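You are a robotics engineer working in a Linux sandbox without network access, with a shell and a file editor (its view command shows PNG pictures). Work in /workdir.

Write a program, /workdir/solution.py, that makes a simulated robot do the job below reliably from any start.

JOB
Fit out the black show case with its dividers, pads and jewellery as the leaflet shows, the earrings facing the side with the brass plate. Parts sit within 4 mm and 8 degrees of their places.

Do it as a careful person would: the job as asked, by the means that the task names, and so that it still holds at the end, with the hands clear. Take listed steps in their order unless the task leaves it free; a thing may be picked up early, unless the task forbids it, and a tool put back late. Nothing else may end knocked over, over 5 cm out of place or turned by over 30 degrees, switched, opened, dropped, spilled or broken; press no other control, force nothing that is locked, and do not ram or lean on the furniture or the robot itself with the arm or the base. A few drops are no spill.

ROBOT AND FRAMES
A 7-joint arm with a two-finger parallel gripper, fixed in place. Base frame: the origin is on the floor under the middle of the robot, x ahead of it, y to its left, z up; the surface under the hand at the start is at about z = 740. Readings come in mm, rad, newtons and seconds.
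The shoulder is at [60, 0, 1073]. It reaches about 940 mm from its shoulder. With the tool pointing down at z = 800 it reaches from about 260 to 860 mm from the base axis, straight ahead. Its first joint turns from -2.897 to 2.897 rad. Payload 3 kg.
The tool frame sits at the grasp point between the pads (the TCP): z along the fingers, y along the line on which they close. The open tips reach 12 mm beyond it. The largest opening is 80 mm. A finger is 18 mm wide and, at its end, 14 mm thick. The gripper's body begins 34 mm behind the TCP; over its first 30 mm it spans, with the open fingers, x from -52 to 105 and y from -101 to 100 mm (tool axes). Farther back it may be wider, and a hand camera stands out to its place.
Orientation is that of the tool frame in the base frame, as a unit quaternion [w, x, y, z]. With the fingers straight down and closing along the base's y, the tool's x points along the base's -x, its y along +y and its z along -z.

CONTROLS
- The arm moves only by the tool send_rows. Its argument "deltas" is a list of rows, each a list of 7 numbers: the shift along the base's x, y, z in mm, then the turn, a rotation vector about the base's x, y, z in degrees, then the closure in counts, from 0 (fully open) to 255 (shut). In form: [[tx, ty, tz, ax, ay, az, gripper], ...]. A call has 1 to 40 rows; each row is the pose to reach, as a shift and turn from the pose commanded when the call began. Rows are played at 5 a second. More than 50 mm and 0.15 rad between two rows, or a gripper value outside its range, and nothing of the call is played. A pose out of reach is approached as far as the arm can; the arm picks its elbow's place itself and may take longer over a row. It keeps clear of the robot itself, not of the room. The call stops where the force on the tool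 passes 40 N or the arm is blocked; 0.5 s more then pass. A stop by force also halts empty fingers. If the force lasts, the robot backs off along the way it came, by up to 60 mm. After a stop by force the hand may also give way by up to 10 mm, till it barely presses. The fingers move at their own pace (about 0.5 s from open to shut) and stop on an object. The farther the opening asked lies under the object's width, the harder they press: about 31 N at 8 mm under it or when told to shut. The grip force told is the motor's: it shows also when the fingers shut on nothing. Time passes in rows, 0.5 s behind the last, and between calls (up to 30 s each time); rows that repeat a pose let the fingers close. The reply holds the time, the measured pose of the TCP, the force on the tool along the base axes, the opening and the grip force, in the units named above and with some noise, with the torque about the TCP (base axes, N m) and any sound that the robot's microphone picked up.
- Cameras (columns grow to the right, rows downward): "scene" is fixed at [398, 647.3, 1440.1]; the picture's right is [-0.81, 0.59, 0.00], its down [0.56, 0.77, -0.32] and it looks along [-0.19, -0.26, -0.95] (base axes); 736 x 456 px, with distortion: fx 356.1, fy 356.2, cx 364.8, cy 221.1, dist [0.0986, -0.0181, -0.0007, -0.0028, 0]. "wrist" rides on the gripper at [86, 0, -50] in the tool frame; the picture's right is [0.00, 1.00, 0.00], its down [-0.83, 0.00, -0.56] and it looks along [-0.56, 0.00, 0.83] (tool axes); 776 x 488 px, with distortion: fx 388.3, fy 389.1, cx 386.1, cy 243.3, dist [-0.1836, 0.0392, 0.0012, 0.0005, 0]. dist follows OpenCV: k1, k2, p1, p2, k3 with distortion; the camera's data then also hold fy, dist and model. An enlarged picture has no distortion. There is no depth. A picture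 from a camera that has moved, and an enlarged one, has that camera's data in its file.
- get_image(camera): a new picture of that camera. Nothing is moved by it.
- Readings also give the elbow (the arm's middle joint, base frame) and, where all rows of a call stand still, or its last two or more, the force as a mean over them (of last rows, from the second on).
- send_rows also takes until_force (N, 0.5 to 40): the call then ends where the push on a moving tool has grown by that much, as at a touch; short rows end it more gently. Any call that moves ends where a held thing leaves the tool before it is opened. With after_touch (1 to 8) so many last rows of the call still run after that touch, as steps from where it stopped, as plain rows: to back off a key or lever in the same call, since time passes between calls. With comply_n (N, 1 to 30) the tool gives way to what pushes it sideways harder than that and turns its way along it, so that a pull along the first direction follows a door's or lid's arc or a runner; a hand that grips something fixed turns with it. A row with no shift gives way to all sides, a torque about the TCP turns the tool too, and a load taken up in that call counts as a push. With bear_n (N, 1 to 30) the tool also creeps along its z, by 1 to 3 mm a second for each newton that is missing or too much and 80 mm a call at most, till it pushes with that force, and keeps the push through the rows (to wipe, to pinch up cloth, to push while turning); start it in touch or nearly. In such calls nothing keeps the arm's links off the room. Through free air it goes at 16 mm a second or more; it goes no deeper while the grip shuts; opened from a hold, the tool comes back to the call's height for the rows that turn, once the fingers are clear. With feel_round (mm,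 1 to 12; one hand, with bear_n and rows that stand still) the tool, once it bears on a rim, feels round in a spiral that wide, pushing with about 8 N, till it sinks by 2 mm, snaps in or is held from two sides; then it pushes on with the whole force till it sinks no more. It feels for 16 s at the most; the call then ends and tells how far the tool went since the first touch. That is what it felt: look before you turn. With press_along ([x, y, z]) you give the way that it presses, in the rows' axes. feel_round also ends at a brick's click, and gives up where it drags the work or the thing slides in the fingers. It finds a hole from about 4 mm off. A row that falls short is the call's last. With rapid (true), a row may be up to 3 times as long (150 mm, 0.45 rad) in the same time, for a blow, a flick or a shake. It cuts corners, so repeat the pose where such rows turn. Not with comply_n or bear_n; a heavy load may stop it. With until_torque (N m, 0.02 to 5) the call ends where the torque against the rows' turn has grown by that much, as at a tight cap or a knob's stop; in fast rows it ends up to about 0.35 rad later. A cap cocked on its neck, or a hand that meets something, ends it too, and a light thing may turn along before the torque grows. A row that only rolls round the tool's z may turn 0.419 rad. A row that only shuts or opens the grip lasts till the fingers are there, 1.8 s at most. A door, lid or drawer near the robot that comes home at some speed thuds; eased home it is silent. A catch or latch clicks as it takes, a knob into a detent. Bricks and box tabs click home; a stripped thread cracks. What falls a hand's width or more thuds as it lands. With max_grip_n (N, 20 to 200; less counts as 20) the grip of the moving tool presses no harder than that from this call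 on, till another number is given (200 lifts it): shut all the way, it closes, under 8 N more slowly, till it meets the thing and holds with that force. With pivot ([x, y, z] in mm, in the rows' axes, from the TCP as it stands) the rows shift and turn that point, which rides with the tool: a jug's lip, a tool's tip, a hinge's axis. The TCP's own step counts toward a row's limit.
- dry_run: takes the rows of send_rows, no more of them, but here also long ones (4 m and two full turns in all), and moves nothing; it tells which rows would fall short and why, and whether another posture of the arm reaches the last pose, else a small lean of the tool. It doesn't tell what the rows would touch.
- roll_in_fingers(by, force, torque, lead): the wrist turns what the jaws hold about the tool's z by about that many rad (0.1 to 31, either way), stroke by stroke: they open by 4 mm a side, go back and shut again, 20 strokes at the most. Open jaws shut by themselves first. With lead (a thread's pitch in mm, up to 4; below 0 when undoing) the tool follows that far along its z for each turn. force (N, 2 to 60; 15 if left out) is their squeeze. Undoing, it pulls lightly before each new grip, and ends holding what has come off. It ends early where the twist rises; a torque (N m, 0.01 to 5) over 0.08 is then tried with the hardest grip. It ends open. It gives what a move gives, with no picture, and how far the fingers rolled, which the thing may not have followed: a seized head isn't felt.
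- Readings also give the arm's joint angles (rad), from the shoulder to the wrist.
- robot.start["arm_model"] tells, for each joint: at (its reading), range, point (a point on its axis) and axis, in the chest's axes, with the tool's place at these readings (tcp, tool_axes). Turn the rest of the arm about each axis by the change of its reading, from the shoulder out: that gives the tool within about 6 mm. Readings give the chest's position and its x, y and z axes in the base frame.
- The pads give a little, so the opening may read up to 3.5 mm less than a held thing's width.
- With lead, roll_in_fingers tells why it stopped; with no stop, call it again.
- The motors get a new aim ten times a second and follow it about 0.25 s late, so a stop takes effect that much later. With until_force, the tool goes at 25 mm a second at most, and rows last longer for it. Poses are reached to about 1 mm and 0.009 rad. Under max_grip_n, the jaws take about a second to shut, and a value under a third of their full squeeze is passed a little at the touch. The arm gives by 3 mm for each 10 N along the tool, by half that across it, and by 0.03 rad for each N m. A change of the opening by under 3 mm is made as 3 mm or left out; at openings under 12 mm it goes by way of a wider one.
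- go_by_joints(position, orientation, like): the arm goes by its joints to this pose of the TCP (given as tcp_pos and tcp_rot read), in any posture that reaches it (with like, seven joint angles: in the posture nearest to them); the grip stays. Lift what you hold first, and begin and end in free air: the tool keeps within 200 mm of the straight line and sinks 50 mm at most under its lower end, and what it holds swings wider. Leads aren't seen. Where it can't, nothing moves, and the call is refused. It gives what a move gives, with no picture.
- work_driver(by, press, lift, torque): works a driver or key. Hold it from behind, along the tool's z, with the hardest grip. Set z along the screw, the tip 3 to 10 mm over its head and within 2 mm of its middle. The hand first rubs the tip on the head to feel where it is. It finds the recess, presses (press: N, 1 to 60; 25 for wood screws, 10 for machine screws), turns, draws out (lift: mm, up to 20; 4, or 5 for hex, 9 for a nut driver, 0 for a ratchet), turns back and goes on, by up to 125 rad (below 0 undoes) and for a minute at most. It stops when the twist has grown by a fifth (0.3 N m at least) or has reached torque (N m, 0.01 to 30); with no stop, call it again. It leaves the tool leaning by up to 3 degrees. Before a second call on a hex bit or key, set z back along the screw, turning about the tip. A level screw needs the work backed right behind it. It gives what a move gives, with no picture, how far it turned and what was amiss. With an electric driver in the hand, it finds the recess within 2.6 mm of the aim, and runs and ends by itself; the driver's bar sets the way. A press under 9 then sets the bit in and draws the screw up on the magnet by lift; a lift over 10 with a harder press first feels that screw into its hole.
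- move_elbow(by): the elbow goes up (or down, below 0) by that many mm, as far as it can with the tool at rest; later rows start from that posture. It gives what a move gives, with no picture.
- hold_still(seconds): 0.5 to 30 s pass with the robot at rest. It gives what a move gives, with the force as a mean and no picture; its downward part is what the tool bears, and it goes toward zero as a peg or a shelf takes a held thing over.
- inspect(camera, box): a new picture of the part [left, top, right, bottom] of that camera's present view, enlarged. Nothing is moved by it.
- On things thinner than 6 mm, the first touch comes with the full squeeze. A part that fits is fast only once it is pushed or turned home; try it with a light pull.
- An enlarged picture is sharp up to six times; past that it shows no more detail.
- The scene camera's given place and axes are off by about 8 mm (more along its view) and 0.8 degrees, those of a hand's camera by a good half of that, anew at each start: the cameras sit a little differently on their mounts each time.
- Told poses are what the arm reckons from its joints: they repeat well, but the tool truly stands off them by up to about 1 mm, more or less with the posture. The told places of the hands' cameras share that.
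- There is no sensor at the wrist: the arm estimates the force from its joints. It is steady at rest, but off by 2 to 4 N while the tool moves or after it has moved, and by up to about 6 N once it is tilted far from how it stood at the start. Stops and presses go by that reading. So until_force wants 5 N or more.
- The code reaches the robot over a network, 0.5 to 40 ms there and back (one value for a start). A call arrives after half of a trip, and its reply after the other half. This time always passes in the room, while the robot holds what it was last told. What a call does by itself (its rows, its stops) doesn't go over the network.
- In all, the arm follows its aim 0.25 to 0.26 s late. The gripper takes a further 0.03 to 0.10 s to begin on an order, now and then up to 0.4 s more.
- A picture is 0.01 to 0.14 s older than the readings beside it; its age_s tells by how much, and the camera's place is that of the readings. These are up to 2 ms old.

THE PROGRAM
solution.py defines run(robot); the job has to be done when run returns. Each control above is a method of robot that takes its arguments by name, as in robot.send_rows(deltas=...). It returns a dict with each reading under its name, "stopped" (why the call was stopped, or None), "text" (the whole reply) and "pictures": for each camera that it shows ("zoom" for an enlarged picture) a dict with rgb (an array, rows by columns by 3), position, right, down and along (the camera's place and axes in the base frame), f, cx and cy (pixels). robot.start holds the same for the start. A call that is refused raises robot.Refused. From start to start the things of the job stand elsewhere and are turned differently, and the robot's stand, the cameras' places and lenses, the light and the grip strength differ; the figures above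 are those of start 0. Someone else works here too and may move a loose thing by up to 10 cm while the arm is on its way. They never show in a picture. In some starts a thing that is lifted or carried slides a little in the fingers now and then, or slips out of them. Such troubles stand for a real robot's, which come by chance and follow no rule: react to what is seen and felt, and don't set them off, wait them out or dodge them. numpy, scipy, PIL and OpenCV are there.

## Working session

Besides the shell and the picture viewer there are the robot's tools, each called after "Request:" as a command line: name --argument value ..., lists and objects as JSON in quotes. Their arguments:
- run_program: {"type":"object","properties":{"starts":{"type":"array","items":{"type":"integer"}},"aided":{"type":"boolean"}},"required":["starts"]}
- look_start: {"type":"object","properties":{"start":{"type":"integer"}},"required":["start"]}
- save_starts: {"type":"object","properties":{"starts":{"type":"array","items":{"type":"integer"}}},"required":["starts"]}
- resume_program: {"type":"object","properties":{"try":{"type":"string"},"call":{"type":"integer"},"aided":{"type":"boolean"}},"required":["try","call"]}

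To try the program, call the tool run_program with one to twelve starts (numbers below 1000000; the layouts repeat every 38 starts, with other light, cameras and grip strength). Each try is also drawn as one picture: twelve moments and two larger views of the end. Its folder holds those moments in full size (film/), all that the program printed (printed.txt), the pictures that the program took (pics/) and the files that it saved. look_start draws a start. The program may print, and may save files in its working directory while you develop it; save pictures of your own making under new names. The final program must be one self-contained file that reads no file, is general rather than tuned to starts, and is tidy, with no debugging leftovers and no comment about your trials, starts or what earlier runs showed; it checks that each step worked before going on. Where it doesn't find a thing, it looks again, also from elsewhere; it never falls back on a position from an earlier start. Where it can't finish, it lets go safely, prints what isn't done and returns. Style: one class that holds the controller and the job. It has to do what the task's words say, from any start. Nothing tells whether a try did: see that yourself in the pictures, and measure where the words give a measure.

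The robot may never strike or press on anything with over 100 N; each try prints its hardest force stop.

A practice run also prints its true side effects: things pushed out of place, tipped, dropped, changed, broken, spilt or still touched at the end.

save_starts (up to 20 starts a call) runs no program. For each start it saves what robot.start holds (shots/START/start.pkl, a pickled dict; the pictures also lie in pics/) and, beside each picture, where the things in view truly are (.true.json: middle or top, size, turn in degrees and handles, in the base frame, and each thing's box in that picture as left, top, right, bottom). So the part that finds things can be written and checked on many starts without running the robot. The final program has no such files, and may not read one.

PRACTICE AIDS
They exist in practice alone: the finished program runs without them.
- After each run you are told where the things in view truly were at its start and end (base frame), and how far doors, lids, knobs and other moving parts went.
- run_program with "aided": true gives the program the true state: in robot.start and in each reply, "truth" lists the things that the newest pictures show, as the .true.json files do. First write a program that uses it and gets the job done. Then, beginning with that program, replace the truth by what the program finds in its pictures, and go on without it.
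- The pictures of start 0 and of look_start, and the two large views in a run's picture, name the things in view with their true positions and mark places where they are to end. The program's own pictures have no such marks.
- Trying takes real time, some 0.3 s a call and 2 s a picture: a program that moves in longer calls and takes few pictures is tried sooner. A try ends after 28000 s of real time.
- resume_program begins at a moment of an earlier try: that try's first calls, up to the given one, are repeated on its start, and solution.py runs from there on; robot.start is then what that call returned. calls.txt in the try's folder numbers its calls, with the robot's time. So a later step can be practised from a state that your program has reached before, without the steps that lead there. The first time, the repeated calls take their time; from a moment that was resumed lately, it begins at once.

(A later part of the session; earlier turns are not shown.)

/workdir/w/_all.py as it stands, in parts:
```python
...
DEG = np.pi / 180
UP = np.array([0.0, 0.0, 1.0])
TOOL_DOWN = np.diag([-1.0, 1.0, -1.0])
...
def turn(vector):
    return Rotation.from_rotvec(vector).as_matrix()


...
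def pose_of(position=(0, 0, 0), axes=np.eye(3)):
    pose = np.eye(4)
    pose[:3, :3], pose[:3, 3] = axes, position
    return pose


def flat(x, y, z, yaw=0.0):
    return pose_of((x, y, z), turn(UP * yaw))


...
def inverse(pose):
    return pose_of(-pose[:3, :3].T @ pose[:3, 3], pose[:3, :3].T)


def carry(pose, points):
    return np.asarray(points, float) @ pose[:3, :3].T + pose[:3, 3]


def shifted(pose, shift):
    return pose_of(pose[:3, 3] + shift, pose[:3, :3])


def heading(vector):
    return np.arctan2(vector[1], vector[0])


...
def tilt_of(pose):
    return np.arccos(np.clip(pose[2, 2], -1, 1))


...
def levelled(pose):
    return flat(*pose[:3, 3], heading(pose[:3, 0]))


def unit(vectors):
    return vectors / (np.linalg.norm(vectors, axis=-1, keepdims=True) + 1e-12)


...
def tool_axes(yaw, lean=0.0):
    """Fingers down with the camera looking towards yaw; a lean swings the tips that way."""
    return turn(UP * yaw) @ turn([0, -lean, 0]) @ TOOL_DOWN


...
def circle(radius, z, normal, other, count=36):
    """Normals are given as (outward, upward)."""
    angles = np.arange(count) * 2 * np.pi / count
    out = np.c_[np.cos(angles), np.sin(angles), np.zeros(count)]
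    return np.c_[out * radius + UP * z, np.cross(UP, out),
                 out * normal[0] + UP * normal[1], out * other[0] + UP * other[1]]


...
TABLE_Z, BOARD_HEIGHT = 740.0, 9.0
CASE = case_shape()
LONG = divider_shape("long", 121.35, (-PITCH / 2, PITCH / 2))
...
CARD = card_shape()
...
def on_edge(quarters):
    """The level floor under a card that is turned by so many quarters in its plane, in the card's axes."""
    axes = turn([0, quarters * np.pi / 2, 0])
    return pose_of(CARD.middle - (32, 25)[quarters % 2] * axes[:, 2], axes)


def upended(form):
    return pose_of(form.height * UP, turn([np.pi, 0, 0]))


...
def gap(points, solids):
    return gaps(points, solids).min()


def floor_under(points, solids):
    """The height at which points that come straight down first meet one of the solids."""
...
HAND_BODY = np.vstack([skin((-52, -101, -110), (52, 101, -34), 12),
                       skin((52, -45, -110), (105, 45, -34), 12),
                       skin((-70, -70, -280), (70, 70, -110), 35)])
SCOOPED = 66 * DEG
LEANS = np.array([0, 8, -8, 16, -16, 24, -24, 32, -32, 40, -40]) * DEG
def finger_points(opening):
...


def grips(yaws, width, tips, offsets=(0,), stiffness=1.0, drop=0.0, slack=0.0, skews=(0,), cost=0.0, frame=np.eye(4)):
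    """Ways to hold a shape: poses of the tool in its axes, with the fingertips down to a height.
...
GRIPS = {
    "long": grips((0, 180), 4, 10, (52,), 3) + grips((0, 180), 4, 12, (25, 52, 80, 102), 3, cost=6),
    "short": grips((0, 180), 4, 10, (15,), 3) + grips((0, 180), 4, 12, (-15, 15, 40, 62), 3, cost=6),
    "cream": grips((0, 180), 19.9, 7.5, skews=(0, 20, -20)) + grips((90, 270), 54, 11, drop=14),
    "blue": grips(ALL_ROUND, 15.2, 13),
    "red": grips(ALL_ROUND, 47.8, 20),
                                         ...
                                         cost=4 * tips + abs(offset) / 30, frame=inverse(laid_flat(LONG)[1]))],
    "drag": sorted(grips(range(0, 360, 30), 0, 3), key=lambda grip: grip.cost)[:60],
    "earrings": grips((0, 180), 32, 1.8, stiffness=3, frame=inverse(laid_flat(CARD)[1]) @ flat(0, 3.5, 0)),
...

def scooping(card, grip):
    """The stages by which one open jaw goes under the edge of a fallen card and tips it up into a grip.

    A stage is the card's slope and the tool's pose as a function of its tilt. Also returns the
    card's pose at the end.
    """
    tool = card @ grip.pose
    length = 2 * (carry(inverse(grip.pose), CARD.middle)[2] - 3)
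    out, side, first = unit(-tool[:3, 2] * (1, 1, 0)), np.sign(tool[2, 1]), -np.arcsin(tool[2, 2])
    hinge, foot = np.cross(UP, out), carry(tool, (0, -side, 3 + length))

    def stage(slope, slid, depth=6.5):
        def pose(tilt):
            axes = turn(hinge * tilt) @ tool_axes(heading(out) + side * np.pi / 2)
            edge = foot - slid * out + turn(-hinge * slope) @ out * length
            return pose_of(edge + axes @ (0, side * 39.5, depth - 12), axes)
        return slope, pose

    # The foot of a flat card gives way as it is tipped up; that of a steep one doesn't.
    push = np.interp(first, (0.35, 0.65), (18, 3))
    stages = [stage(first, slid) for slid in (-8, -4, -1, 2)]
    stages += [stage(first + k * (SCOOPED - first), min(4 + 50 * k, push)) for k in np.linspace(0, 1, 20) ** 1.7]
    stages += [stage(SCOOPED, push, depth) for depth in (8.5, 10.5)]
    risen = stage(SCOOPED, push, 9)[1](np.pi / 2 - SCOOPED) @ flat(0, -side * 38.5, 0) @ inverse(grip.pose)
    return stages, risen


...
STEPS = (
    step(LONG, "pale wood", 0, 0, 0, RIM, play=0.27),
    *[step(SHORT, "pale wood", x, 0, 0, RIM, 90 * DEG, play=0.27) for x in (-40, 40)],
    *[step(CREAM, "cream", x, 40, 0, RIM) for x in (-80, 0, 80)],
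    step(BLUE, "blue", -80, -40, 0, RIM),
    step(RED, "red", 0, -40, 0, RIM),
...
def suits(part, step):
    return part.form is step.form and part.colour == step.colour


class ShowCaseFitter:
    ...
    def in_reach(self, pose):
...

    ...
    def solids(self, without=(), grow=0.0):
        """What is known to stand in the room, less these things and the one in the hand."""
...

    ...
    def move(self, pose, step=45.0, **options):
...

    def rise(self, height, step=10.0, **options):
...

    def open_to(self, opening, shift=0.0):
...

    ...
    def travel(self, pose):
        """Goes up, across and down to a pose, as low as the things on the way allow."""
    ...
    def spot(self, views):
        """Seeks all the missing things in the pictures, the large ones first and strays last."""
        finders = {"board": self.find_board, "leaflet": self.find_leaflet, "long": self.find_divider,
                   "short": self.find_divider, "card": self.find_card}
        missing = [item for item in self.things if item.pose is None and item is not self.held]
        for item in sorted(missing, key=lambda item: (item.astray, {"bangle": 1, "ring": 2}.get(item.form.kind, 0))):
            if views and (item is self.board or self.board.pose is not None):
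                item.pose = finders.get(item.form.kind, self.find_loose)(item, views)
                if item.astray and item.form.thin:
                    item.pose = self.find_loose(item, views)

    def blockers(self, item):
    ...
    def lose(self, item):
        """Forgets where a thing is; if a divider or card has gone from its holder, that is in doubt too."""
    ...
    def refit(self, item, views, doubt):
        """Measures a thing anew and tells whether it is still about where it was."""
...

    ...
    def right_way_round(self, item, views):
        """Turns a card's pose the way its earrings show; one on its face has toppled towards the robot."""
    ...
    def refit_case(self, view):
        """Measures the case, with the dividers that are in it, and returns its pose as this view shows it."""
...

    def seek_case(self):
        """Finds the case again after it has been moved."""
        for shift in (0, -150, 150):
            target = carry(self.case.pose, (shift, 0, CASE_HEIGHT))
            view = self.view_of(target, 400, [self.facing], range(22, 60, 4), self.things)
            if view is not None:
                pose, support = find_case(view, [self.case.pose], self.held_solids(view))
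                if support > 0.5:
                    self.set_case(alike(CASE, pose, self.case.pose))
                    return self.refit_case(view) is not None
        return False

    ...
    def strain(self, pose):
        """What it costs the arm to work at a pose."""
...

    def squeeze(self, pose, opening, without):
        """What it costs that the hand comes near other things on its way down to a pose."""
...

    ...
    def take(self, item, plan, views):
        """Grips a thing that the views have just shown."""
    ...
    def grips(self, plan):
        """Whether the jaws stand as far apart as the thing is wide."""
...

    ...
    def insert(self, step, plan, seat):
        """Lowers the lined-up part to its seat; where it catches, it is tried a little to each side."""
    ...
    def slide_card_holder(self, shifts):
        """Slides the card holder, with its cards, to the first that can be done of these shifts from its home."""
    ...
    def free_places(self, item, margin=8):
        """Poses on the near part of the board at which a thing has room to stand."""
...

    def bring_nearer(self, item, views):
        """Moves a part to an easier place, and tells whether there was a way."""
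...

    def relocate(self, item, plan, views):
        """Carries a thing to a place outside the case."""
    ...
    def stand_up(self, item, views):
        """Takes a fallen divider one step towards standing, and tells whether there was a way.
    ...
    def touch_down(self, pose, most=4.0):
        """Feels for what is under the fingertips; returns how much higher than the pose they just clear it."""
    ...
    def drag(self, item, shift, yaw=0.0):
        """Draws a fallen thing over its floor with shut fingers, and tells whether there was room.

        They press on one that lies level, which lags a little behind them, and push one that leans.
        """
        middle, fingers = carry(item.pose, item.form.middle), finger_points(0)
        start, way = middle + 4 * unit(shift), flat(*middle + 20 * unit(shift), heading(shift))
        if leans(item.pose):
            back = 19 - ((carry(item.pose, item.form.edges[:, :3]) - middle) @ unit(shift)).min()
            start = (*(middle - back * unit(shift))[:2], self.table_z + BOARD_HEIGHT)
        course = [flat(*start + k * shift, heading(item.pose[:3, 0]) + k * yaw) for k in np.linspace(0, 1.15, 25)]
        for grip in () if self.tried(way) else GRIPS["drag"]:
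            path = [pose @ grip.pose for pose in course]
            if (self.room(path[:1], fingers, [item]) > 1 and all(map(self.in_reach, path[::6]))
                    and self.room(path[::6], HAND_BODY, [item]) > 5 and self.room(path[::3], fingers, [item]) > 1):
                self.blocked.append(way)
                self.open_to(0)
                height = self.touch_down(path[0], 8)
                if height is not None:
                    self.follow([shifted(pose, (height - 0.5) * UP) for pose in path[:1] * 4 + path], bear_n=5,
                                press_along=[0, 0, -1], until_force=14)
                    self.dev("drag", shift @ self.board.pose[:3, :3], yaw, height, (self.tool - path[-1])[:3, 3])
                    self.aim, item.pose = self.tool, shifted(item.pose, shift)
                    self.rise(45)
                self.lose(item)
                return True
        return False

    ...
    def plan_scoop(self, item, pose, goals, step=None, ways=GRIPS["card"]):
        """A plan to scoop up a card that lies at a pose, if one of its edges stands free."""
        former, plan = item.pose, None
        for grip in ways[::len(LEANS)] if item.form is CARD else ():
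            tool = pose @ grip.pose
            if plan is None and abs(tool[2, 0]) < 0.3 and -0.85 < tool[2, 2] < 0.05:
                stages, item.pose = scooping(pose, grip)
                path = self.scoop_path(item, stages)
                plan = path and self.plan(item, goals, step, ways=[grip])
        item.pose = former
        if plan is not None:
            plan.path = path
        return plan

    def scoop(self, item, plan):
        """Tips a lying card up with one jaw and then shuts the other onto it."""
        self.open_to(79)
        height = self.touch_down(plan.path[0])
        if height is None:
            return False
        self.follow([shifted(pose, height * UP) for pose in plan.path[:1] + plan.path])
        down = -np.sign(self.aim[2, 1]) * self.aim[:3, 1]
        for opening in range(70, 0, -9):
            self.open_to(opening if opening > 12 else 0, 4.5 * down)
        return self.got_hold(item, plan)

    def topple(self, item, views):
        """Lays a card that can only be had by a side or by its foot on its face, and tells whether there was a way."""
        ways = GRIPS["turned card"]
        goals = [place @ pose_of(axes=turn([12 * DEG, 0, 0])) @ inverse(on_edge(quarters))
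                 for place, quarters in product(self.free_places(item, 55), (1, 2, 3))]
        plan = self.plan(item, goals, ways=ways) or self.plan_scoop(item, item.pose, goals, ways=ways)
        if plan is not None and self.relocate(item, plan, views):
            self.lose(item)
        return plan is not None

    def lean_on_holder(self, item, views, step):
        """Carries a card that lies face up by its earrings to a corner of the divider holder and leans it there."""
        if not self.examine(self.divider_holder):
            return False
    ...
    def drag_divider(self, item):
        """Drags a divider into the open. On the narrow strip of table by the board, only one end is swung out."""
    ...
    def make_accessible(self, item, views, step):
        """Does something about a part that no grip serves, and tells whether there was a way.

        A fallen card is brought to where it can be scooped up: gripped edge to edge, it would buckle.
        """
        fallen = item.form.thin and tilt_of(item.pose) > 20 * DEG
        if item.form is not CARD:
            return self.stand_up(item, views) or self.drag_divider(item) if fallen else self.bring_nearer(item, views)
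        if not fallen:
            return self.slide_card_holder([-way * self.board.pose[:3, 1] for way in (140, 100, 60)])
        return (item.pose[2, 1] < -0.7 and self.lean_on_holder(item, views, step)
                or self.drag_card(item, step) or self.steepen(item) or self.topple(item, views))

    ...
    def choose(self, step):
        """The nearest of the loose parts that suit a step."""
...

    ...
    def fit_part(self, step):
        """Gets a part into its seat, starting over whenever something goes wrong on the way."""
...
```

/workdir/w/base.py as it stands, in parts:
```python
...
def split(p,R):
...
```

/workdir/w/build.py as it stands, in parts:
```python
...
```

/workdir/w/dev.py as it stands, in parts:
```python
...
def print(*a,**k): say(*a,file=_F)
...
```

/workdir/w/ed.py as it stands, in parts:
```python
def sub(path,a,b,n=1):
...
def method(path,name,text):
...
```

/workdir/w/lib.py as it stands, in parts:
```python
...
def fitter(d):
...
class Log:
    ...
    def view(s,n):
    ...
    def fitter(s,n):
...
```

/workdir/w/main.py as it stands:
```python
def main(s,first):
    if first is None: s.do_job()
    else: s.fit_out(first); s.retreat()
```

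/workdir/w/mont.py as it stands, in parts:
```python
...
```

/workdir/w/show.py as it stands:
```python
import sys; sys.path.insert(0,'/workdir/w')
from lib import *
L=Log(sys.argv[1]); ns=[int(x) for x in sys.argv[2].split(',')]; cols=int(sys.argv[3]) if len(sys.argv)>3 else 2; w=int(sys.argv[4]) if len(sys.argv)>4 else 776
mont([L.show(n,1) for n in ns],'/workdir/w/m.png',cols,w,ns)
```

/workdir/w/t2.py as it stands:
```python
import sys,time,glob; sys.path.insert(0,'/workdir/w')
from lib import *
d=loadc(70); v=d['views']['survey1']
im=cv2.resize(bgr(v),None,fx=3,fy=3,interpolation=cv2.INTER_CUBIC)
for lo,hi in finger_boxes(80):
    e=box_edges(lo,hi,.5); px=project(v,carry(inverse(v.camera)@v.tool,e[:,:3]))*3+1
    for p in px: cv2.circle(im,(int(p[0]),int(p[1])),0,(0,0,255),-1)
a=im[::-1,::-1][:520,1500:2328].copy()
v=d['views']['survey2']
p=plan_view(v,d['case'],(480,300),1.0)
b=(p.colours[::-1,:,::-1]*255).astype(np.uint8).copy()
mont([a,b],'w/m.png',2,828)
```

View /workdir/w/m.png

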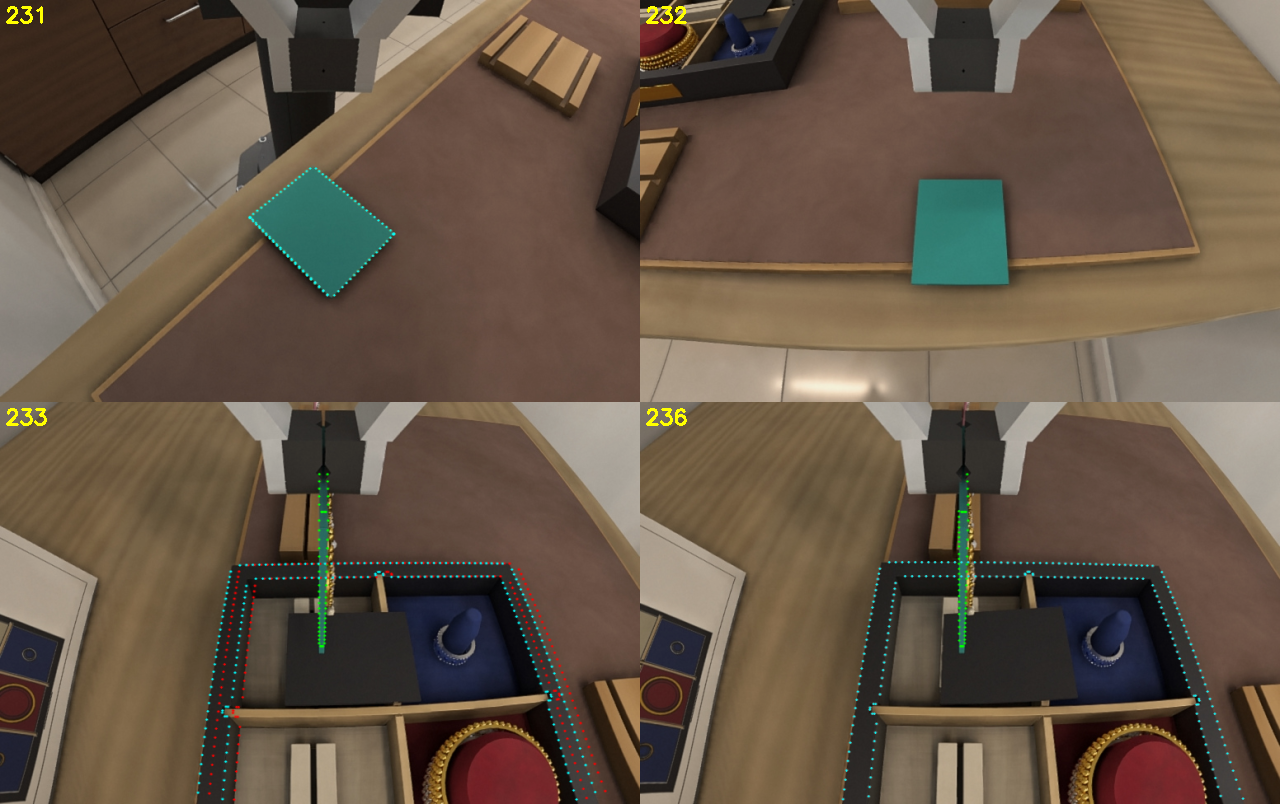

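```bash
cd /workdir; cat /tmp/t2.py; for s in 301 306; do grep -n -E "STRAY.*tilt (10[0-9]|7[0-9])|topple|drag_towards" runs/040_start$s/dev.txt | cut -c1-150 | head -8; done; OMP_NUM_THREADS=1 python w/show.py 040_start321 117,118,127,128 2 640
```

```text
import sys,time; sys.path.insert(0,'/workdir/w')
from lib import *
def act(run,n,name):
    L=Log(run); f=L.fitter(n); it=[p for p in f.parts if p.name==name and p.astray][0]; f.opening=20; B=inverse(f.board.pose); t0=time.time()
    f.refit(it,[L.view(n),L.view(n-1)],7)
    if it.form is CARD: f.right_way_round(it,[L.view(n),L.view(n-1)])
    c=carry(B,carry(it.pose,it.form.middle)); st=[s for s in STEPS if suits(it,s)][0]
    f.open_to=lambda *a:None; f.examine=lambda x:[1]; f.relocate=lambda i,p,v:print('    relocate width',p.grip.width,'scoop' if p.path else '','cost %.1f'%p.cost,'to',carry(B,carry(p.goal,it.form.middle)))
    f.travel=lambda p:print('    finger at',carry(B,p[:3,3]).round()); d=f.drag
    def dr(item,shift,yaw):
        r=d(item,shift,yaw)
        if r: print('    drag',shift@f.board.pose[:3,:3],yaw)
        return r
    f.drag=dr; print(run,n,name,c.round(),'normal',it.pose[:3,1]@f.board.pose[:3,:3],'leans',leans(it.pose))
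    print('   ',f.make_accessible(it,None,st),'%.0fs'%(time.time()-t0),flush=True)
for a in sys.argv[1:]:
    r,n,name=a.split(':'); act(r,int(n),name.replace('_',' '))
217:  STRAY black card found [669.52 204.33 759.7 ] tilt 106 board [194.  80.  20.] truth ([669.0, 206.0, 757.0], -45.0, 106, [746.0, 769.0])
218:   drag_towards black card -2.37 -> False   v107
220:   topple black card -> False   v107
221:  STRAY black card found [669.54 204.47 759.56] tilt 106 board [194.  80.  19.] truth ([669.0, 206.0, 757.0], -45.0, 106, [746.0, 769.0])
222:   drag_towards black card -2.37 -> False   v109
224:   topple black card -> False   v109
225:  STRAY black card found [669.52 204.62 759.61] tilt 106 board [194.  81.  19.] truth ([669.0, 206.0, 757.0], -45.0, 106, [746.0, 769.0])
226:   drag_towards black card -2.37 -> False   v111
97:   drag_towards pale wood short [[ 384.28  208.25  738.81]
256:   topple black card -> False   v137
259:   topple black card -> False   v139
262:   topple black card -> False   v141
271:  STRAY teal card found [ 564.28 -197.73  756.57] tilt 104 board [205.  73.  18.] truth ([565.0, -198.0, 756.0], -90.0, 104, [746.0, 767.0])
273:   drag_towards teal card 3.14 -> True   v148
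274:  STRAY teal card found [ 564.23 -197.61  756.31] tilt 104 board [205.  73.  17.] truth ([565.0, -198.0, 756.0], -90.0, 104, [746.0, 767.0])
279:   drag_towards teal card 3.14 -> True   v153
```

View /workdir/w/m.png

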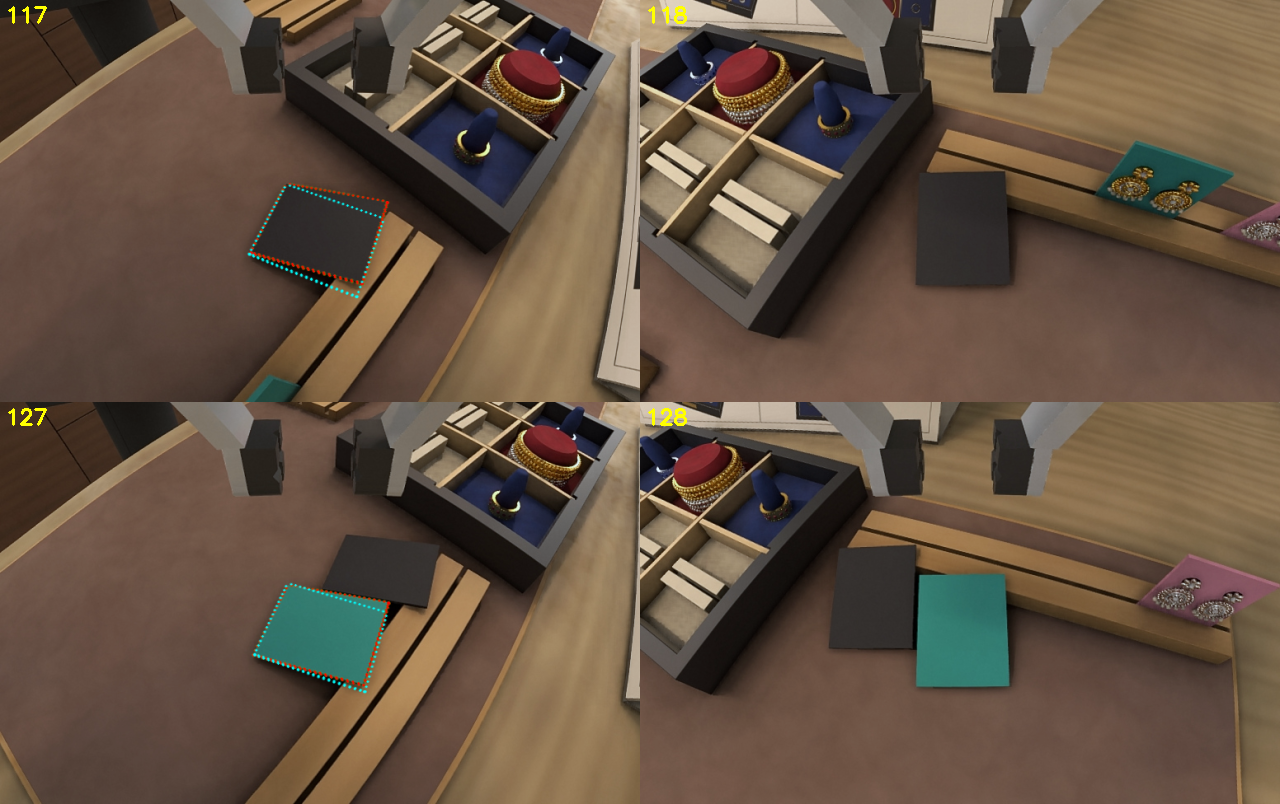

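```bash
cd /workdir; python - <<'E'
import sys; sys.path.insert(0,'w')
from ed import *
sub('e','''            back = 19 - ((carry(item.pose, item.form.edges[:, :3]) - middle) @ unit(shift)).min()
            start = (*(middle - back * unit(shift))[:2], self.table_z + BOARD_HEIGHT)
''','''            points = carry(item.pose, item.form.edges[:, :3])
            start = middle + (((points - middle) @ unit(shift)).min() - 19) * unit(shift)
            start[2] = floor_under(start + circle(9, 0, UP, UP)[:, :3], self.solids([item]))
            if not self.table_z < start[2] < points[:, 2].max():
                return False
''')
method('e','topple','''
    def topple(self, item, views):
        """Lays down a card or divider that can only be had the wrong way up, and tells whether there was a way."""
        ways, floors = GRIPS["turned card"], [on_edge(quarters) for quarters in (1, 2, 3)]
        if item.form is not CARD:
            ways, floors = GRIPS["upended divider"], [upended(item.form)]
        goals = [place @ pose_of(axes=turn([16 * DEG, 0, 0])) @ inverse(floor)
                 for place, floor in product(self.free_places(item, 55 if item.form is CARD else 25), floors)]
        plan = self.plan(item, goals, ways=ways) or self.plan_scoop(item, item.pose, goals, ways=ways)
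        if plan is not None and self.relocate(item, plan, views):
            self.lose(item)
        return plan is not None
''')
sub('a','''    "drag": sorted(''','''    "upended divider": grips((0, 180), 4, 12, range(-60, 61, 20), frame=upended(LONG)),
    "drag": sorted(''')
sub('e','''        if item.form is not CARD:
            return self.stand_up(item, views) or self.drag_divider(item) if fallen else self.bring_nearer(item, views)
        if not fallen:
            return self.slide_card_holder([-way * self.board.pose[:3, 1] for way in (140, 100, 60)])
''','''        if not fallen and item.form is CARD:
            return self.slide_card_holder([-way * self.board.pose[:3, 1] for way in (140, 100, 60)])
        if not fallen:
            return self.bring_nearer(item, views)
        if item.form is not CARD:
            return self.stand_up(item, views) or self.topple(item, views) or self.drag_divider(item)
''')
sub('e','''        height = self.touch_down(plan.path[0])
        if height is None:
''','''        self.blocked.append(plan.take)
        height = self.touch_down(plan.path[0])
        if height is None:
''')
E
sed -i 's/def dr(item,shift,yaw):/def dr(item,shift,yaw=0.0):/' /tmp/t2.py; grep -n "STRAY" runs/040_start309/dev.txt | cut -c1-130 | head -3; grep -n -m3 -E "stand_up|drag_div" runs/040_start309/dev.txt | cut -c1-100; OMP_NUM_THREADS=1 python /tmp/t2.py 040_start321:118:black_card 040_start321:128:teal_card 040_start301:107:black_card 040_start306:148:teal_card
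```

```text
33:  STRAY pale wood short found [350.18 343.99 762.59] tilt 90 board [ -8. -68.  24.] truth ([349.0, 345.0, 763.0], -60.0, 90, [7
37:  STRAY pale wood short found [337.34 203.26 746.27] tilt 58 board [  81. -178.    7.] truth ([337.0, 204.0, 747.0], -44.0, 58,
44:  STRAY pale wood short found [344.44 207.84 744.06] tilt 31 board [  83. -169.    5.] truth ([341.0, 207.0, 749.0], -44.0, 38,
36:   stand_up pale wood short -> True shor:0.78 shor:0.78 shor:0.78  v27
41:   stand_up pale wood short -> True   v29
48:   stand_up pale wood short -> True   v31
040_start321 118 black card [186.  72.  19.] normal [ 0.03 -0.22  0.97] leans True
    finger at [171. 121.  73.]Traceback (most recent call last):
  File "/tmp/t2.py", line 17, in <module>
    r,n,name=a.split(':'); act(r,int(n),name.replace('_',' '))
                           ~~~^^^^^^^^^^^^^^^^^^^^^^^^^^^^^^^^
  File "/tmp/t2.py", line 15, in act
    print('   ',f.make_accessible(it,None,st),'%.0fs'%(time.time()-t0),flush=True)
                ~~~~~~~~~~~~~~~~~^^^^^^^^^^^^
  File "/workdir/w/_all.py", line 1928, in make_accessible
    or self.drag_card(item, step) or self.steepen(item) or self.topple(item, views))
       ~~~~~~~~~~~~~~^^^^^^^^^^^^
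  File "/workdir/w/_all.py", line 1902, in drag_card
    return self.drag_towards(item, [place[:3, 3] for place in ledges or places],
           ~~~~~~~~~~~~~~~~~^^^^^^^^^^^^^^^^^^^^^^^^^^^^^^^^^^^^^^^^^^^^^^^^^^^^
                             heading(-self.board.pose[:3, 1]) if ledges else None)
                             ^^^^^^^^^^^^^^^^^^^^^^^^^^^^^^^^^^^^^^^^^^^^^^^^^^^^^
  File "/workdir/w/_all.py", line 1814, in drag_towards
    return any(self.drag(item, shift, yaw) for _, _, shift, yaw in sorted(options)[:48])
  File "/workdir/w/_all.py", line 1814, in <genexpr>
    return any(self.drag(item, shift, yaw) for _, _, shift, yaw in sorted(options)[:48])
               ~~~~~~~~~^^^^^^^^^^^^^^^^^^
  File "/tmp/t2.py", line 11, in dr
    r=d(item,shift,yaw)
  File "/workdir/w/_all.py", line 1784, in drag
    height = self.touch_down(path[0], 8)
  File "/workdir/w/_all.py", line 1761, in touch_down
    self.rise(45)
    ~~~~~~~~~^^^^
  File "/workdir/w/_all.py", line 905, in rise
    return self.move(shifted(self.aim, UP * height), step, **options)
           ~~~~~~~~~^^^^^^^^^^^^^^^^^^^^^^^^^^^^^^^^^^^^^^^^^^^^^^^^^
  File "/workdir/w/_all.py", line 902, in move
    return self.follow(self.between(self.aim, pose, step), **options)
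           ~~~~~~~~~~~^^^^^^^^^^^^^^^^^^^^^^^^^^^^^^^^^^^^^^^^^^^^^^^
  File "/workdir/w/_all.py", line 894, in follow
    reply = self.robot.send_rows(deltas=self.rows(part), **options)
            ^^^^^^^^^^^^^^^^^^^^
AttributeError: 'FakeRobot' object has no attribute 'send_rows'
```

```bash
cd /workdir; sed -i 's/f.open_to=lambda \*a:None;/f.open_to=f.rise=lambda *a:None;/' /tmp/t2.py; grep -n -E -A3 "STRAY.*tilt 1[67]" runs/040_start309/dev.txt | cut -c1-130 | head -5;  OMP_NUM_THREADS=1 python /tmp/t2.py 040_start321:118:black_card 040_start321:128:teal_card 040_start301:107:black_card 040_start306:148:teal_card 2>&1 | cut -c1-200 | tail -30
```

```text
73:  STRAY pale wood short found [389.86 341.92 759.62] tilt 172 board [ 22. -42.  21.] truth ([389.0, 342.0, 760.0], -54.0, 170, 
74-   stand_up pale wood short -> False   v46
75-   ! call 228 stopped in row 24: touch F [0.1, -1.3, 0.4] open 0.0 at [320.0, 412.7, 761.3] 
76-      touch -1.34
--
040_start321 118 black card [186.  72.  19.] normal [ 0.03 -0.22  0.97] leans True
    finger at [171. 121.  73.]
    drag [ 19.97 -67.09   0.03] 0.0
    True 4s
040_start321 128 teal card [243.  68.  19.] normal [ 0.05 -0.23  0.97] leans True
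    finger at [229. 117.  73.]
    drag [ 19.97 -67.09   0.03] 0.0
    True 4s
040_start301 107 black card [194.  80.  20.] normal [-0.   -0.28  0.96] leans True
    finger at [178. 134.  74.]
    drag [ 18.88 -67.41   0.06] 0.0
    True 4s
040_start306 148 teal card [205.  73.  18.] normal [ 0.   -0.24  0.97] leans True
    finger at [190. 126.  73.]
    drag [ 18.55 -67.5    0.08] 0.0
    True 4s
```

```bash
cd /workdir; cat > /tmp/t6.py <<'E'
import sys,glob,re; sys.path.insert(0,'/workdir/w')
from lib import *
for run in sorted(glob.glob('/workdir/runs/0[34][0789]_start*')):
    try: txt=open(run+'/dev.txt').read(); L=Log(run.split('/')[-1])
    except Exception as e: continue
    seen=[]
    for m in re.finditer(r'take (\w+) card plan\(c(\S+) lean 24\S* .* -> (\w+)  open (\S+) v(\d+)',txt):
        n=int(m.group(5)); f=L.fitter(n); f.opening=20
        it=[p for p in f.parts if p.form is CARD and p.colour==m.group(1)]
        if not it or it[0].pose is None: continue
        it=it[0]; V=[L.view(n),L.view(n-1)]; f.refit(it,V,7); f.right_way_round(it,V); st=[s for s in STEPS if suits(it,s)][0]
        c=carry(inverse(f.case.pose),carry(it.pose,CARD.middle))
        if any(np.linalg.norm(c-o)<3 for o in seen): continue
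        seen.append(c)
        p=f.plan_scoop(it,it.pose,f.goals(st),st)
        tl=None if p is None else np.array([tilt_of(q@pose_of(axes=TOOL_DOWN))/DEG for q in p.path[:20:3]]).round()
        print(run[-12:],n,m.group(1),c.round(),'slope %.0f'%(90-tilt_of(it.pose)/DEG),'down' if it.pose[2,1]>0 else 'up',m.group(3),m.group(4),tl,flush=True)
E
OMP_NUM_THREADS=1 timeout 570 python /tmp/t6.py
```

```text
038_start251 26 teal [138. -39.  26.] slope -8 down False 17.0 None
038_start251 37 teal [ -54. -236.    6.] slope 27 up False 22.1 [36. 36. 36. 39. 43. 40. 35.]
039_start251 11 black [138.  -7.  25.] slope 49 up False 22.1 [36. 36. 36. 35. 33. 31. 29.]
039_start251 26 black [ -62. -223.   11.] slope 18 up True 1.0 [35. 35. 36. 39. 44. 44. 38.]
039_start251 77 teal [ 337. -224.    4.] slope -0 down True 1.0 [23. 23. 30. 42. 50. 50. 43.]
040_start301 118 teal [74. -8. 30.] slope -9 down False 22.1 None
040_start301 124 teal [ 81. -21.  31.] slope 0 up False 22.1 None
040_start301 131 teal [ 81. -10.  27.] slope -0 down True 4.6 None
040_start301 153 teal [-328. -215.    4.] slope -0 down True 0.7 [27. 27. 34. 45. 50. 50. 43.]
040_start303 118 black [97. -0. 32.] slope -1 down False 22.1 [21. 17. 22. 34. 42. 50. 43.]
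040_start303 129 black [83. 21. 29.] slope -0 down False 22.1 [27. 27. 29. 33. 39. 48. 43.]
040_start306 118 black [117.   9.  34.] slope -0 down False 22.0 [40. 34. 32. 36. 44. 50. 43.]
040_start312 124 black [97. 18. 32.] slope 1 down False 22.0 [31. 23. 29. 34. 43. 50. 42.]
040_start312 167 black [90. 21. 29.] slope -0 down False 22.0 [27. 27. 29. 33. 39. 48. 43.]
040_start312 232 teal [ 270. -214.    4.] slope -0 down True 0.9 [26. 26. 33. 45. 50. 50. 43.]
040_start312 259 teal [ 321. -227.    4.] slope -0 down True 0.9 [26. 26. 33. 44. 50. 50. 43.]
040_start312 289 teal [ 322. -223.    4.] slope -0 down True 0.9 [27. 27. 35. 45. 50. 50. 43.]
040_start312 314 teal [ 372. -229.    4.] slope -0 down True 0.9 [27. 27. 34. 45. 50. 50. 43.]
040_start312 342 teal [ 319. -232.    4.] slope -0 down True 0.9 [26. 26. 33. 44. 50. 50. 43.]
040_start312 370 teal [ 277. -228.    4.] slope -0 down True 0.9 [27. 27. 34. 45. 50. 50. 43.]
040_start312 400 teal [ 316. -227.    4.] slope -0 down True 0.9 [26. 26. 33. 44. 50. 50. 43.]
040_start315 133 black [ 285. -227.    4.] slope -0 down True 0.9 [23. 23. 30. 42. 50. 50. 43.]
040_start315 151 teal [ -63. -221.   10.] slope 17 up True 1.4 [35. 35. 35. 39. 44. 44. 38.]
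040_start318 84 black [83.  9. 31.] slope 10 down False 22.1 [43. 37. 35. 38. 44. 47. 40.]
040_start318 90 black [65. 23. 30.] slope -0 down False 22.1 [27. 27. 22. 26. 35. 39. 43.]
040_start318 112 black [120.  14.  29.] slope 0 down False 79.0 [33. 27. 29. 33. 41. 50. 43.]
040_start318 147 teal [145.   7.  34.] slope -0 down False 79.4 [45. 38. 39. 38. 45. 50. 43.]
040_start318 181 teal [143.  10.  34.] slope -1 down False 79.4 [42. 30. 27. 36. 44. 50. 43.]
040_start318 183 teal [149.  15.  35.] slope 0 down False 79.4 [47. 39. 39. 39. 47. 50. 43.]
040_start318 185 teal [152.  26.  36.] slope 3 down False 79.4 [39. 35. 36. 41. 47. 50. 42.]
040_start321 155 pink [-92. 230.  11.] slope 18 up True 1.2 [36. 36. 36. 39. 45. 44. 37.]
```

```bash
cd /workdir; python - <<'E'
import sys; sys.path.insert(0,'w')
from ed import *
method('a','scooping','''
def footing(edge, way, solids):
    """How far the foot of a card that is tipped up can slide one way, and the height of the floor there."""
    floors = [max(TABLE_Z, floor_under(edge + slid * way, solids)) for slid in range(28)]
    slid = next((k for k in range(1, 28) if floors[k] > floors[k - 1] + 1.5), 28) - 1
    return slid, floors[slid]


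def scooping(card, grip, solids):
    """The stages by which one open jaw goes under the edge of a fallen card and tips it up into a grip.

    A stage is the card's slope and the tool's pose as a function of its tilt. Also returns the
    card's pose at the end.
    """
    tool = card @ grip.pose
    length = 2 * (carry(inverse(grip.pose), CARD.middle)[2] - 3)
    out, side, first = unit(-tool[:3, 2] * (1, 1, 0)), np.sign(tool[2, 1]), -np.arcsin(tool[2, 2])
    hinge, foot = np.cross(UP, out), carry(tool, (0, -side, 3 + length))
    middle = carry(card, CARD.middle) + length / 2 * tool[:3, 2]
    room, floor = footing(middle + np.outer(range(-22, 23, 4), hinge), -out, solids)
    hollow = max(0.0, foot[2] - floor - 4)

    def stage(slope, slid, depth=6.5):
        def pose(tilt):
            axes = turn(hinge * tilt) @ tool_axes(heading(out) + side * np.pi / 2)
            sunk = np.interp(slope - max(first, 0), (12 * DEG, 36 * DEG), (0, hollow))
            edge = foot - slid * out - sunk * UP + turn(-hinge * slope) @ out * length
            return pose_of(edge + axes @ (0, side * 39.5, depth - 12), axes)
        return slope, pose

    # The foot of a flat card gives way as it is tipped up; that of a steep one doesn't.
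    push = min(np.interp(first, (0.35, 0.65), (18, 3)) + hollow / 2, room + 2)
    stages = [stage(first, slid) for slid in (-8, -4, -1, 2)]
    stages += [stage(first + k * (SCOOPED - first), min(4 + 50 * k, push)) for k in np.linspace(0, 1, 20) ** 1.7]
    stages += [stage(SCOOPED, push, depth) for depth in (8.5, 10.5)]
    risen = stage(SCOOPED, push, 9)[1](np.pi / 2 - SCOOPED) @ flat(0, -side * 38.5, 0) @ inverse(grip.pose)
    return stages, risen
''')
sub('a','}\n\n\n\ndef footing','}\n\n\ndef footing')
sub('e','scooping(pose, grip)','scooping(pose, grip, self.solids([item]))')
sub('d','''                    if item.astray and item.form.thin:
                        (self''','''                    if item.astray and item.form.thin:
                        self.watch_case(item, views[0])
                        (self''')
sub('d','''    def seek_case(self):''','''    def watch_case(self, item, view):
        """Measures the case anew if a thing lies so near that working at it may have moved the case."""
        if gap(carry(inverse(self.case.pose), carry(item.pose, item.form.middle))[None], CASE.solids) < 40:
            if self.refit_case(view) is None:
                self.seek_case()

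    def seek_case(self):''')
E
sed -i "s/glob.glob('\/workdir\/runs\/0\[34\]\[0789\]_start\*')/glob.glob('\/workdir\/runs\/040_start3[01][23568]')/" /tmp/t6.py; sed -i "s/seen.append(c)/seen.append(c)\n        if c[1]<-200 and len(seen)>3: continue/" /tmp/t6.py; OMP_NUM_THREADS=1 timeout 570 python /tmp/t6.py
cat > w/main_e11.py <<'E'
def lay(s,place,tilt):
    item=s.held; p=place@pose_of((0,0,1.0),turn([tilt,0,0]))@inverse(s.hold)
    s.travel(shifted(p,20*UP)); s.move(p,3,until_force=6); s.held=None; s.open_to(78); s.robot.hold_still(seconds=1); s.rise(50); item.pose=None; item.astray=True; item.last=place[:3,3]
def main(s,first):
    ex=s.examine
    def examine(item):
        was=item.astray; v=ex(item)
        if was or item.astray:
            ts=[t for t in s.robot.truth or [] if item.colour+' earring' in t['name']]
            c=carry(item.pose,item.form.middle) if item.pose is not None else item.last; t=ts[0] if ts else None
            print('  STRAY',item.name,'found' if v else 'MISSING',c,'tilt %.0f'%(tilt_of(item.pose)/DEG if v else -1),'board',carry(inverse(s.case.pose),c).round(),'truth',t and (t['centre'],t['yaw'],t['tilt'],t['foot_top_z']))
        return v
    s.examine=examine
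    for step,where,tilt in CASES:
        step=STEPS[step]; item=s.choose(step); v=s.examine(item); place=where(s,item)
        plan=s.plan(item,[shifted(place,30*UP)]); s.take(item,plan,v); s.rise(14,3); lay(s,place,tilt*DEG)
        r=s.fit_part(step); say(r); print('RESULT',r)
        if not r: break
CASES=[(13,lambda s,i:s.case.pose@flat(83,55,27,5*DEG),28),
       (14,lambda s,i:levelled(i.pose)@flat(0,-8,10.5,8*DEG),22),
       (15,lambda s,i:s.case.pose@flat(-95,20,31,-25*DEG),25)]
E
python w/build.py --resume 022_start251 13 --main w/main_e11.py --loud "take topple lean_on_holder drag_towards steepen put_in check_seat drag_divider stand_up bring_nearer push_upright"
```

```text
040_start303 118 black [97. -0. 32.] slope -1 down False 22.1 [21. 17. 22. 34. 42. 50. 43.]
040_start303 129 black [83. 21. 29.] slope -0 down False 22.1 [27. 27. 29. 33. 36. 32. 32.]
040_start306 118 black [117.   9.  34.] slope -0 down False 22.0 [40. 34. 32. 36. 44. 50. 43.]
040_start312 124 black [97. 18. 32.] slope 1 down False 22.0 [31. 23. 29. 34. 43. 50. 42.]
040_start312 167 black [90. 21. 29.] slope -0 down False 22.0 [27. 27. 29. 33. 36. 32. 32.]
040_start312 232 teal [ 270. -214.    4.] slope -0 down True 0.9 [26. 26. 33. 45. 50. 50. 43.]
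040_start315 133 black [ 285. -227.    4.] slope -0 down True 0.9 [23. 23. 30. 42. 50. 50. 43.]
040_start315 151 teal [ -63. -221.   10.] slope 17 up True 1.4 [35. 35. 35. 39. 44. 44. 38.]
040_start318 84 black [83.  9. 31.] slope 10 down False 22.1 [43. 39. 39. 38. 44. 47. 40.]
040_start318 90 black [65. 23. 30.] slope -0 down False 22.1 [27. 27. 22. 26. 35. 39. 43.]
040_start318 112 black [120.  14.  29.] slope 0 down False 79.0 [33. 27. 29. 33. 41. 50. 43.]
040_start318 147 teal [145.   7.  34.] slope -0 down False 79.4 [45. 38. 39. 38. 45. 50. 43.]
040_start318 181 teal [143.  10.  34.] slope -1 down False 79.4 [42. 30. 27. 36. 44. 50. 43.]
040_start318 183 teal [149.  15.  35.] slope 0 down False 79.4 [47. 39. 39. 39. 45. 50. 43.]
040_start318 185 teal [152.  26.  36.] slope 3 down False 79.4 [39. 35. 36. 41. 47. 50. 42.]
resume 022_start251 call 389
```

Request:
resume_program --try "022_start251" --call 389 --aided true

```text
start 251: the program ran to its end; ended at 673 s after 71 calls; force stops 0; side effects: none; picture: runs/041_start251/film.png
truly, at the start (base frame, mm): black show case middle [527.0, 406.0, 764.0], turned -45.0 degrees; long divider middle [429.0, 306.0, 765.0], turned -45.0 degrees; short divider middle [404.0, 282.0, 765.0], turned -45.0 degrees; short divider middle [379.0, 257.0, 765.0], turned -45.0 degrees; cream slotted pad middle [445.0, 596.0, 758.0], turned -41.0 degrees; pink earring card middle [818.0, 180.0, 785.0], turned -45.0 degrees; cream slotted pad middle [340.0, 656.0, 758.0], turned -45.0 degrees; black earring card middle [698.0, 300.0, 785.0], turned -45.0 degrees; cream slotted pad middle [346.0, 480.0, 758.0], turned 135.0 degrees; teal earring card middle [758.0, 240.0, 785.0], turned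 -45.0 degrees; blue finger pad middle [283.0, 560.0, 770.0], turned -73.0 degrees; gold band ring middle [225.0, 452.0, 753.0], turned 173.0 degrees; narrow gold bangle middle [145.0, 547.0, 755.0], turned -171.0 degrees; blue finger pad middle [623.0, 218.0, 770.0], turned -45.0 degrees; silver band ring middle [736.0, 168.0, 753.0], turned 96.0 degrees; narrow silver bangle middle [509.0, 87.0, 754.0], turned -101.0 degrees
truly, at the end (base frame, mm): black show case middle [527.0, 406.0, 764.0], turned -45.0 degrees; long divider middle [527.0, 406.0, 766.0], turned -45.0 degrees; short divider middle [555.0, 378.0, 766.0], turned -135.0 degrees; short divider middle [499.0, 434.0, 766.0], turned -135.0 degrees; cream slotted pad middle [555.0, 435.0, 764.0], turned -45.0 degrees; pink earring card middle [818.0, 180.0, 785.0], turned -45.0 degrees; cream slotted pad middle [612.0, 378.0, 764.0], turned 135.0 degrees; black earring card middle [608.0, 367.0, 777.0], turned -45.0 degrees; cream slotted pad middle [498.0, 491.0, 764.0], turned 135.0 degrees; teal earring card middle [758.0, 240.0, 785.0], turned -45.0 degrees; blue finger pad middle [442.0, 434.0, 776.0], turned -45.0 degrees; gold band ring middle [443.0, 434.0, 764.0], turned 157.0 degrees; narrow gold bangle middle [498.0, 378.0, 778.0], turned 159.0 degrees; blue finger pad middle [555.0, 321.0, 776.0], turned -45.0 degrees; silver band ring middle [556.0, 322.0, 764.0], turned 96.0 degrees; narrow silver bangle middle [498.0, 377.0, 766.0], turned -88.0 degrees
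False
seated 13 real 145
```

```bash
cd /workdir; cut -c1-170 runs/041_start251/dev.txt | head -30; OMP_NUM_THREADS=1 python w/show.py 041_start251 5,6 2 640
```

```text
   take black card plan(c0.5 lean 0/0 yaw 135/140 open 22) -> True card:0.73 open 1.0 v1
== step 13 card/black call 406 t 568 real 15
  STRAY black card found [607.34 366.49 777.44] tilt 123 board [85. 29. 30.] truth ([608.0, 367.0, 777.0], -45.0, 123, [757.0, 797.0])
   steepen black card -> False   v6
   topple black card -> False   v6
  STRAY black card found [607.31 366.69 777.32] tilt 124 board [85. 29. 29.] truth ([608.0, 367.0, 777.0], -45.0, 123, [757.0, 797.0])
   steepen black card -> False   v8
   topple black card -> False   v8
  STRAY black card found [607.27 366.6  777.03] tilt 124 board [85. 29. 29.] truth ([608.0, 367.0, 777.0], -45.0, 123, [757.0, 797.0])
   steepen black card -> False   v10
   topple black card -> False   v10
   fit_part card/black -> False case:0.93 case:0.93 card:0.79 card:0.79 case:0.94 case:0.94  v10
RESULT False
end t 664 real 145
```

View /workdir/w/m.png

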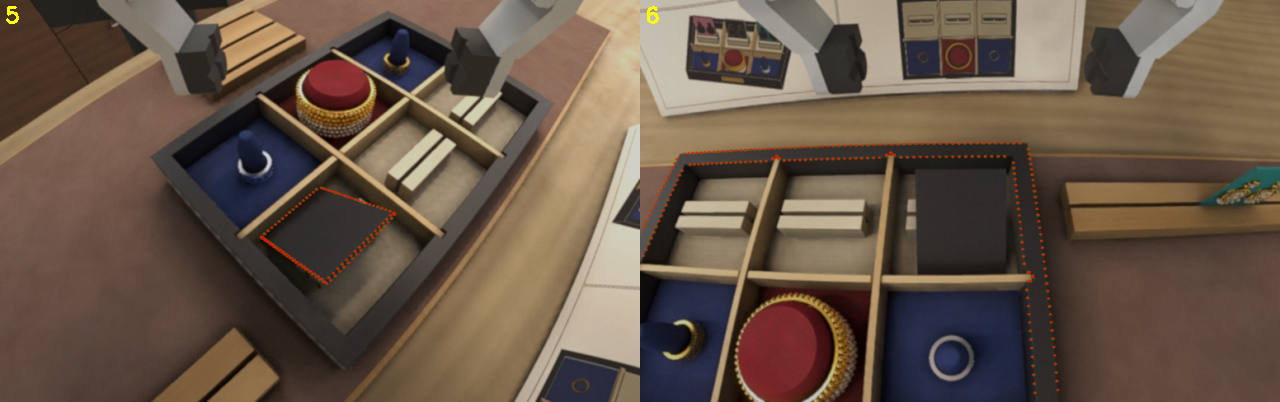

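```bash
cd /workdir; cat > /tmp/t7.py <<'E'
import sys,glob,re; sys.path.insert(0,'/workdir/w')
from lib import *
run,n,col=sys.argv[1],int(sys.argv[2]),sys.argv[3]
L=Log(run); f=L.fitter(n); f.opening=20; it=[p for p in f.parts if p.form is CARD and p.colour==col][0]; V=[L.view(n),L.view(n-1)]; f.refit(it,V,7); f.right_way_round(it,V)
C=inverse(f.case.pose); print(C@it.pose); print('leaflet',carry(C,f.leaflet.pose[:3,3]))
F=finger_points(79)
for grip in (GRIPS['card']+GRIPS['turned card'])[::len(LEANS)]:
    tool=it.pose@grip.pose
    if abs(tool[2,0])<.3 and -.85<tool[2,2]<.05:
        st,risen=scooping(it.pose,grip,f.solids([it])); print('grip',carry(C,tool[:3,3]).round(),'strain',f.strain(risen@grip.pose),'squeeze',f.squeeze(risen@grip.pose,17,[it]))
        for slope,pose in st[::5]+st[-1:]:
            print('  %.0f'%(slope/DEG),[(t,round(float(f.room([pose(t*DEG)],F,[it])),1),round(float(f.room([pose(t*DEG)],HAND_BODY,[it]))),int(f.in_reach(pose(t*DEG)))) for t in (17,24,32,42)])
E
OMP_NUM_THREADS=1 python /tmp/t7.py 041_start251 6 black | head -40
```

```text
[[ 1.    0.   -0.   85.03]
 [-0.   -0.55 -0.84 56.04]
 [-0.    0.84 -0.55 47.07]
 [ 0.    0.    0.    1.  ]]
leaflet [-18.17 250.2   -8.5 ]
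grip [85. 59. 49.] strain 2.4100226915747505 squeeze 0.0
  33 [(17, 5.8, 39, 1), (24, 4.4, 37, 1), (32, 4.5, 30, 1), (42, 4.9, 28, 0)]
  34 [(17, 10.6, 36, 1), (24, 10.4, 32, 1), (32, 10.9, 29, 1), (42, 8.8, 21, 0)]
  38 [(17, 13.5, 40, 1), (24, 13.6, 35, 1), (32, 12.2, 28, 1), (42, 10.9, 25, 0)]
  46 [(17, 19.7, 47, 1), (24, 20.4, 38, 1), (32, 19.1, 30, 1), (42, 17.7, 23, 0)]
  58 [(17, 24.2, 54, 1), (24, 23.9, 46, 1), (32, 23.9, 36, 1), (42, 23.9, 23, 1)]
  66 [(17, 24.3, 55, 1), (24, 24.0, 46, 1), (32, 24.0, 36, 1), (42, 24.0, 24, 1)]
  66 [(17, 24.3, 55, 1), (24, 24.0, 46, 1), (32, 24.0, 36, 1), (42, 24.0, 24, 1)]
grip [68. 59. 49.] strain 2.4036335636250294 squeeze 0.0
  33 [(17, 5.8, 40, 1), (24, 4.4, 37, 1), (32, 4.5, 30, 1), (42, 4.9, 28, 0)]
  34 [(17, 10.6, 36, 1), (24, 10.4, 32, 1), (32, 10.9, 29, 1), (42, 8.9, 21, 0)]
  38 [(17, 13.5, 40, 1), (24, 13.6, 35, 1), (32, 12.3, 28, 1), (42, 10.9, 25, 0)]
  46 [(17, 18.8, 47, 1), (24, 17.5, 38, 1), (32, 17.0, 30, 1), (42, 17.0, 23, 0)]
  58 [(17, 26.2, 54, 1), (24, 24.8, 46, 1), (32, 23.5, 36, 1), (42, 22.1, 23, 1)]
  66 [(17, 26.3, 55, 1), (24, 25.1, 46, 1), (32, 24.0, 36, 1), (42, 23.1, 24, 1)]
  66 [(17, 26.3, 55, 1), (24, 25.1, 46, 1), (32, 24.0, 36, 1), (42, 23.1, 24, 1)]
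grip [102.  59.  49.] strain 2.416476132333287 squeeze 0.0
  33 [(17, 5.7, 39, 1), (24, 4.4, 37, 1), (32, 4.5, 30, 1), (42, 4.9, 28, 0)]
  34 [(17, 6.9, 36, 1), (24, 6.9, 32, 1), (32, 6.9, 28, 1), (42, 6.9, 21, 0)]
  38 [(17, 9.9, 40, 1), (24, 8.5, 35, 1), (32, 7.2, 28, 1), (42, 6.9, 24, 0)]
  46 [(17, 16.8, 47, 1), (24, 15.4, 38, 1), (32, 14.0, 29, 1), (42, 12.7, 23, 0)]
  58 [(17, 24.2, 48, 1), (24, 22.8, 46, 1), (32, 21.4, 36, 1), (42, 20.1, 23, 0)]
  66 [(17, 24.3, 48, 1), (24, 23.1, 46, 1), (32, 22.0, 36, 1), (42, 21.1, 24, 1)]
  66 [(17, 24.3, 48, 1), (24, 23.1, 46, 1), (32, 22.0, 36, 1), (42, 21.1, 24, 1)]
grip [85. 59. 49.] strain 2.6021597145141473 squeeze 0.0
  33 [(17, 5.8, 39, 1), (24, 4.4, 37, 1), (32, 4.5, 30, 1), (42, 4.9, 28, 0)]
  34 [(17, 10.6, 36, 1), (24, 10.4, 32, 1), (32, 10.9, 29, 1), (42, 8.8, 21, 0)]
  38 [(17, 13.5, 40, 1), (24, 13.6, 35, 1), (32, 12.2, 28, 1), (42, 10.9, 25, 0)]
  46 [(17, 19.7, 47, 1), (24, 20.4, 38, 1), (32, 19.1, 30, 1), (42, 17.7, 23, 0)]
  58 [(17, 24.2, 54, 1), (24, 23.9, 46, 1), (32, 23.9, 36, 1), (42, 23.9, 23, 1)]
  66 [(17, 24.3, 55, 1), (24, 24.0, 46, 1), (32, 24.0, 36, 1), (42, 24.0, 24, 1)]
  66 [(17, 24.3, 55, 1), (24, 24.0, 46, 1), (32, 24.0, 36, 1), (42, 24.0, 24, 1)]
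grip [102.  59.  49.] strain 2.5927446288495215 squeeze 0.0
  33 [(17, 5.7, 39, 1), (24, 4.4, 37, 1), (32, 4.5, 30, 1), (42, 4.9, 28, 0)]
  34 [(17, 6.9, 36, 1), (24, 6.9, 32, 1), (32, 6.9, 28, 1), (42, 6.9, 21, 0)]
```

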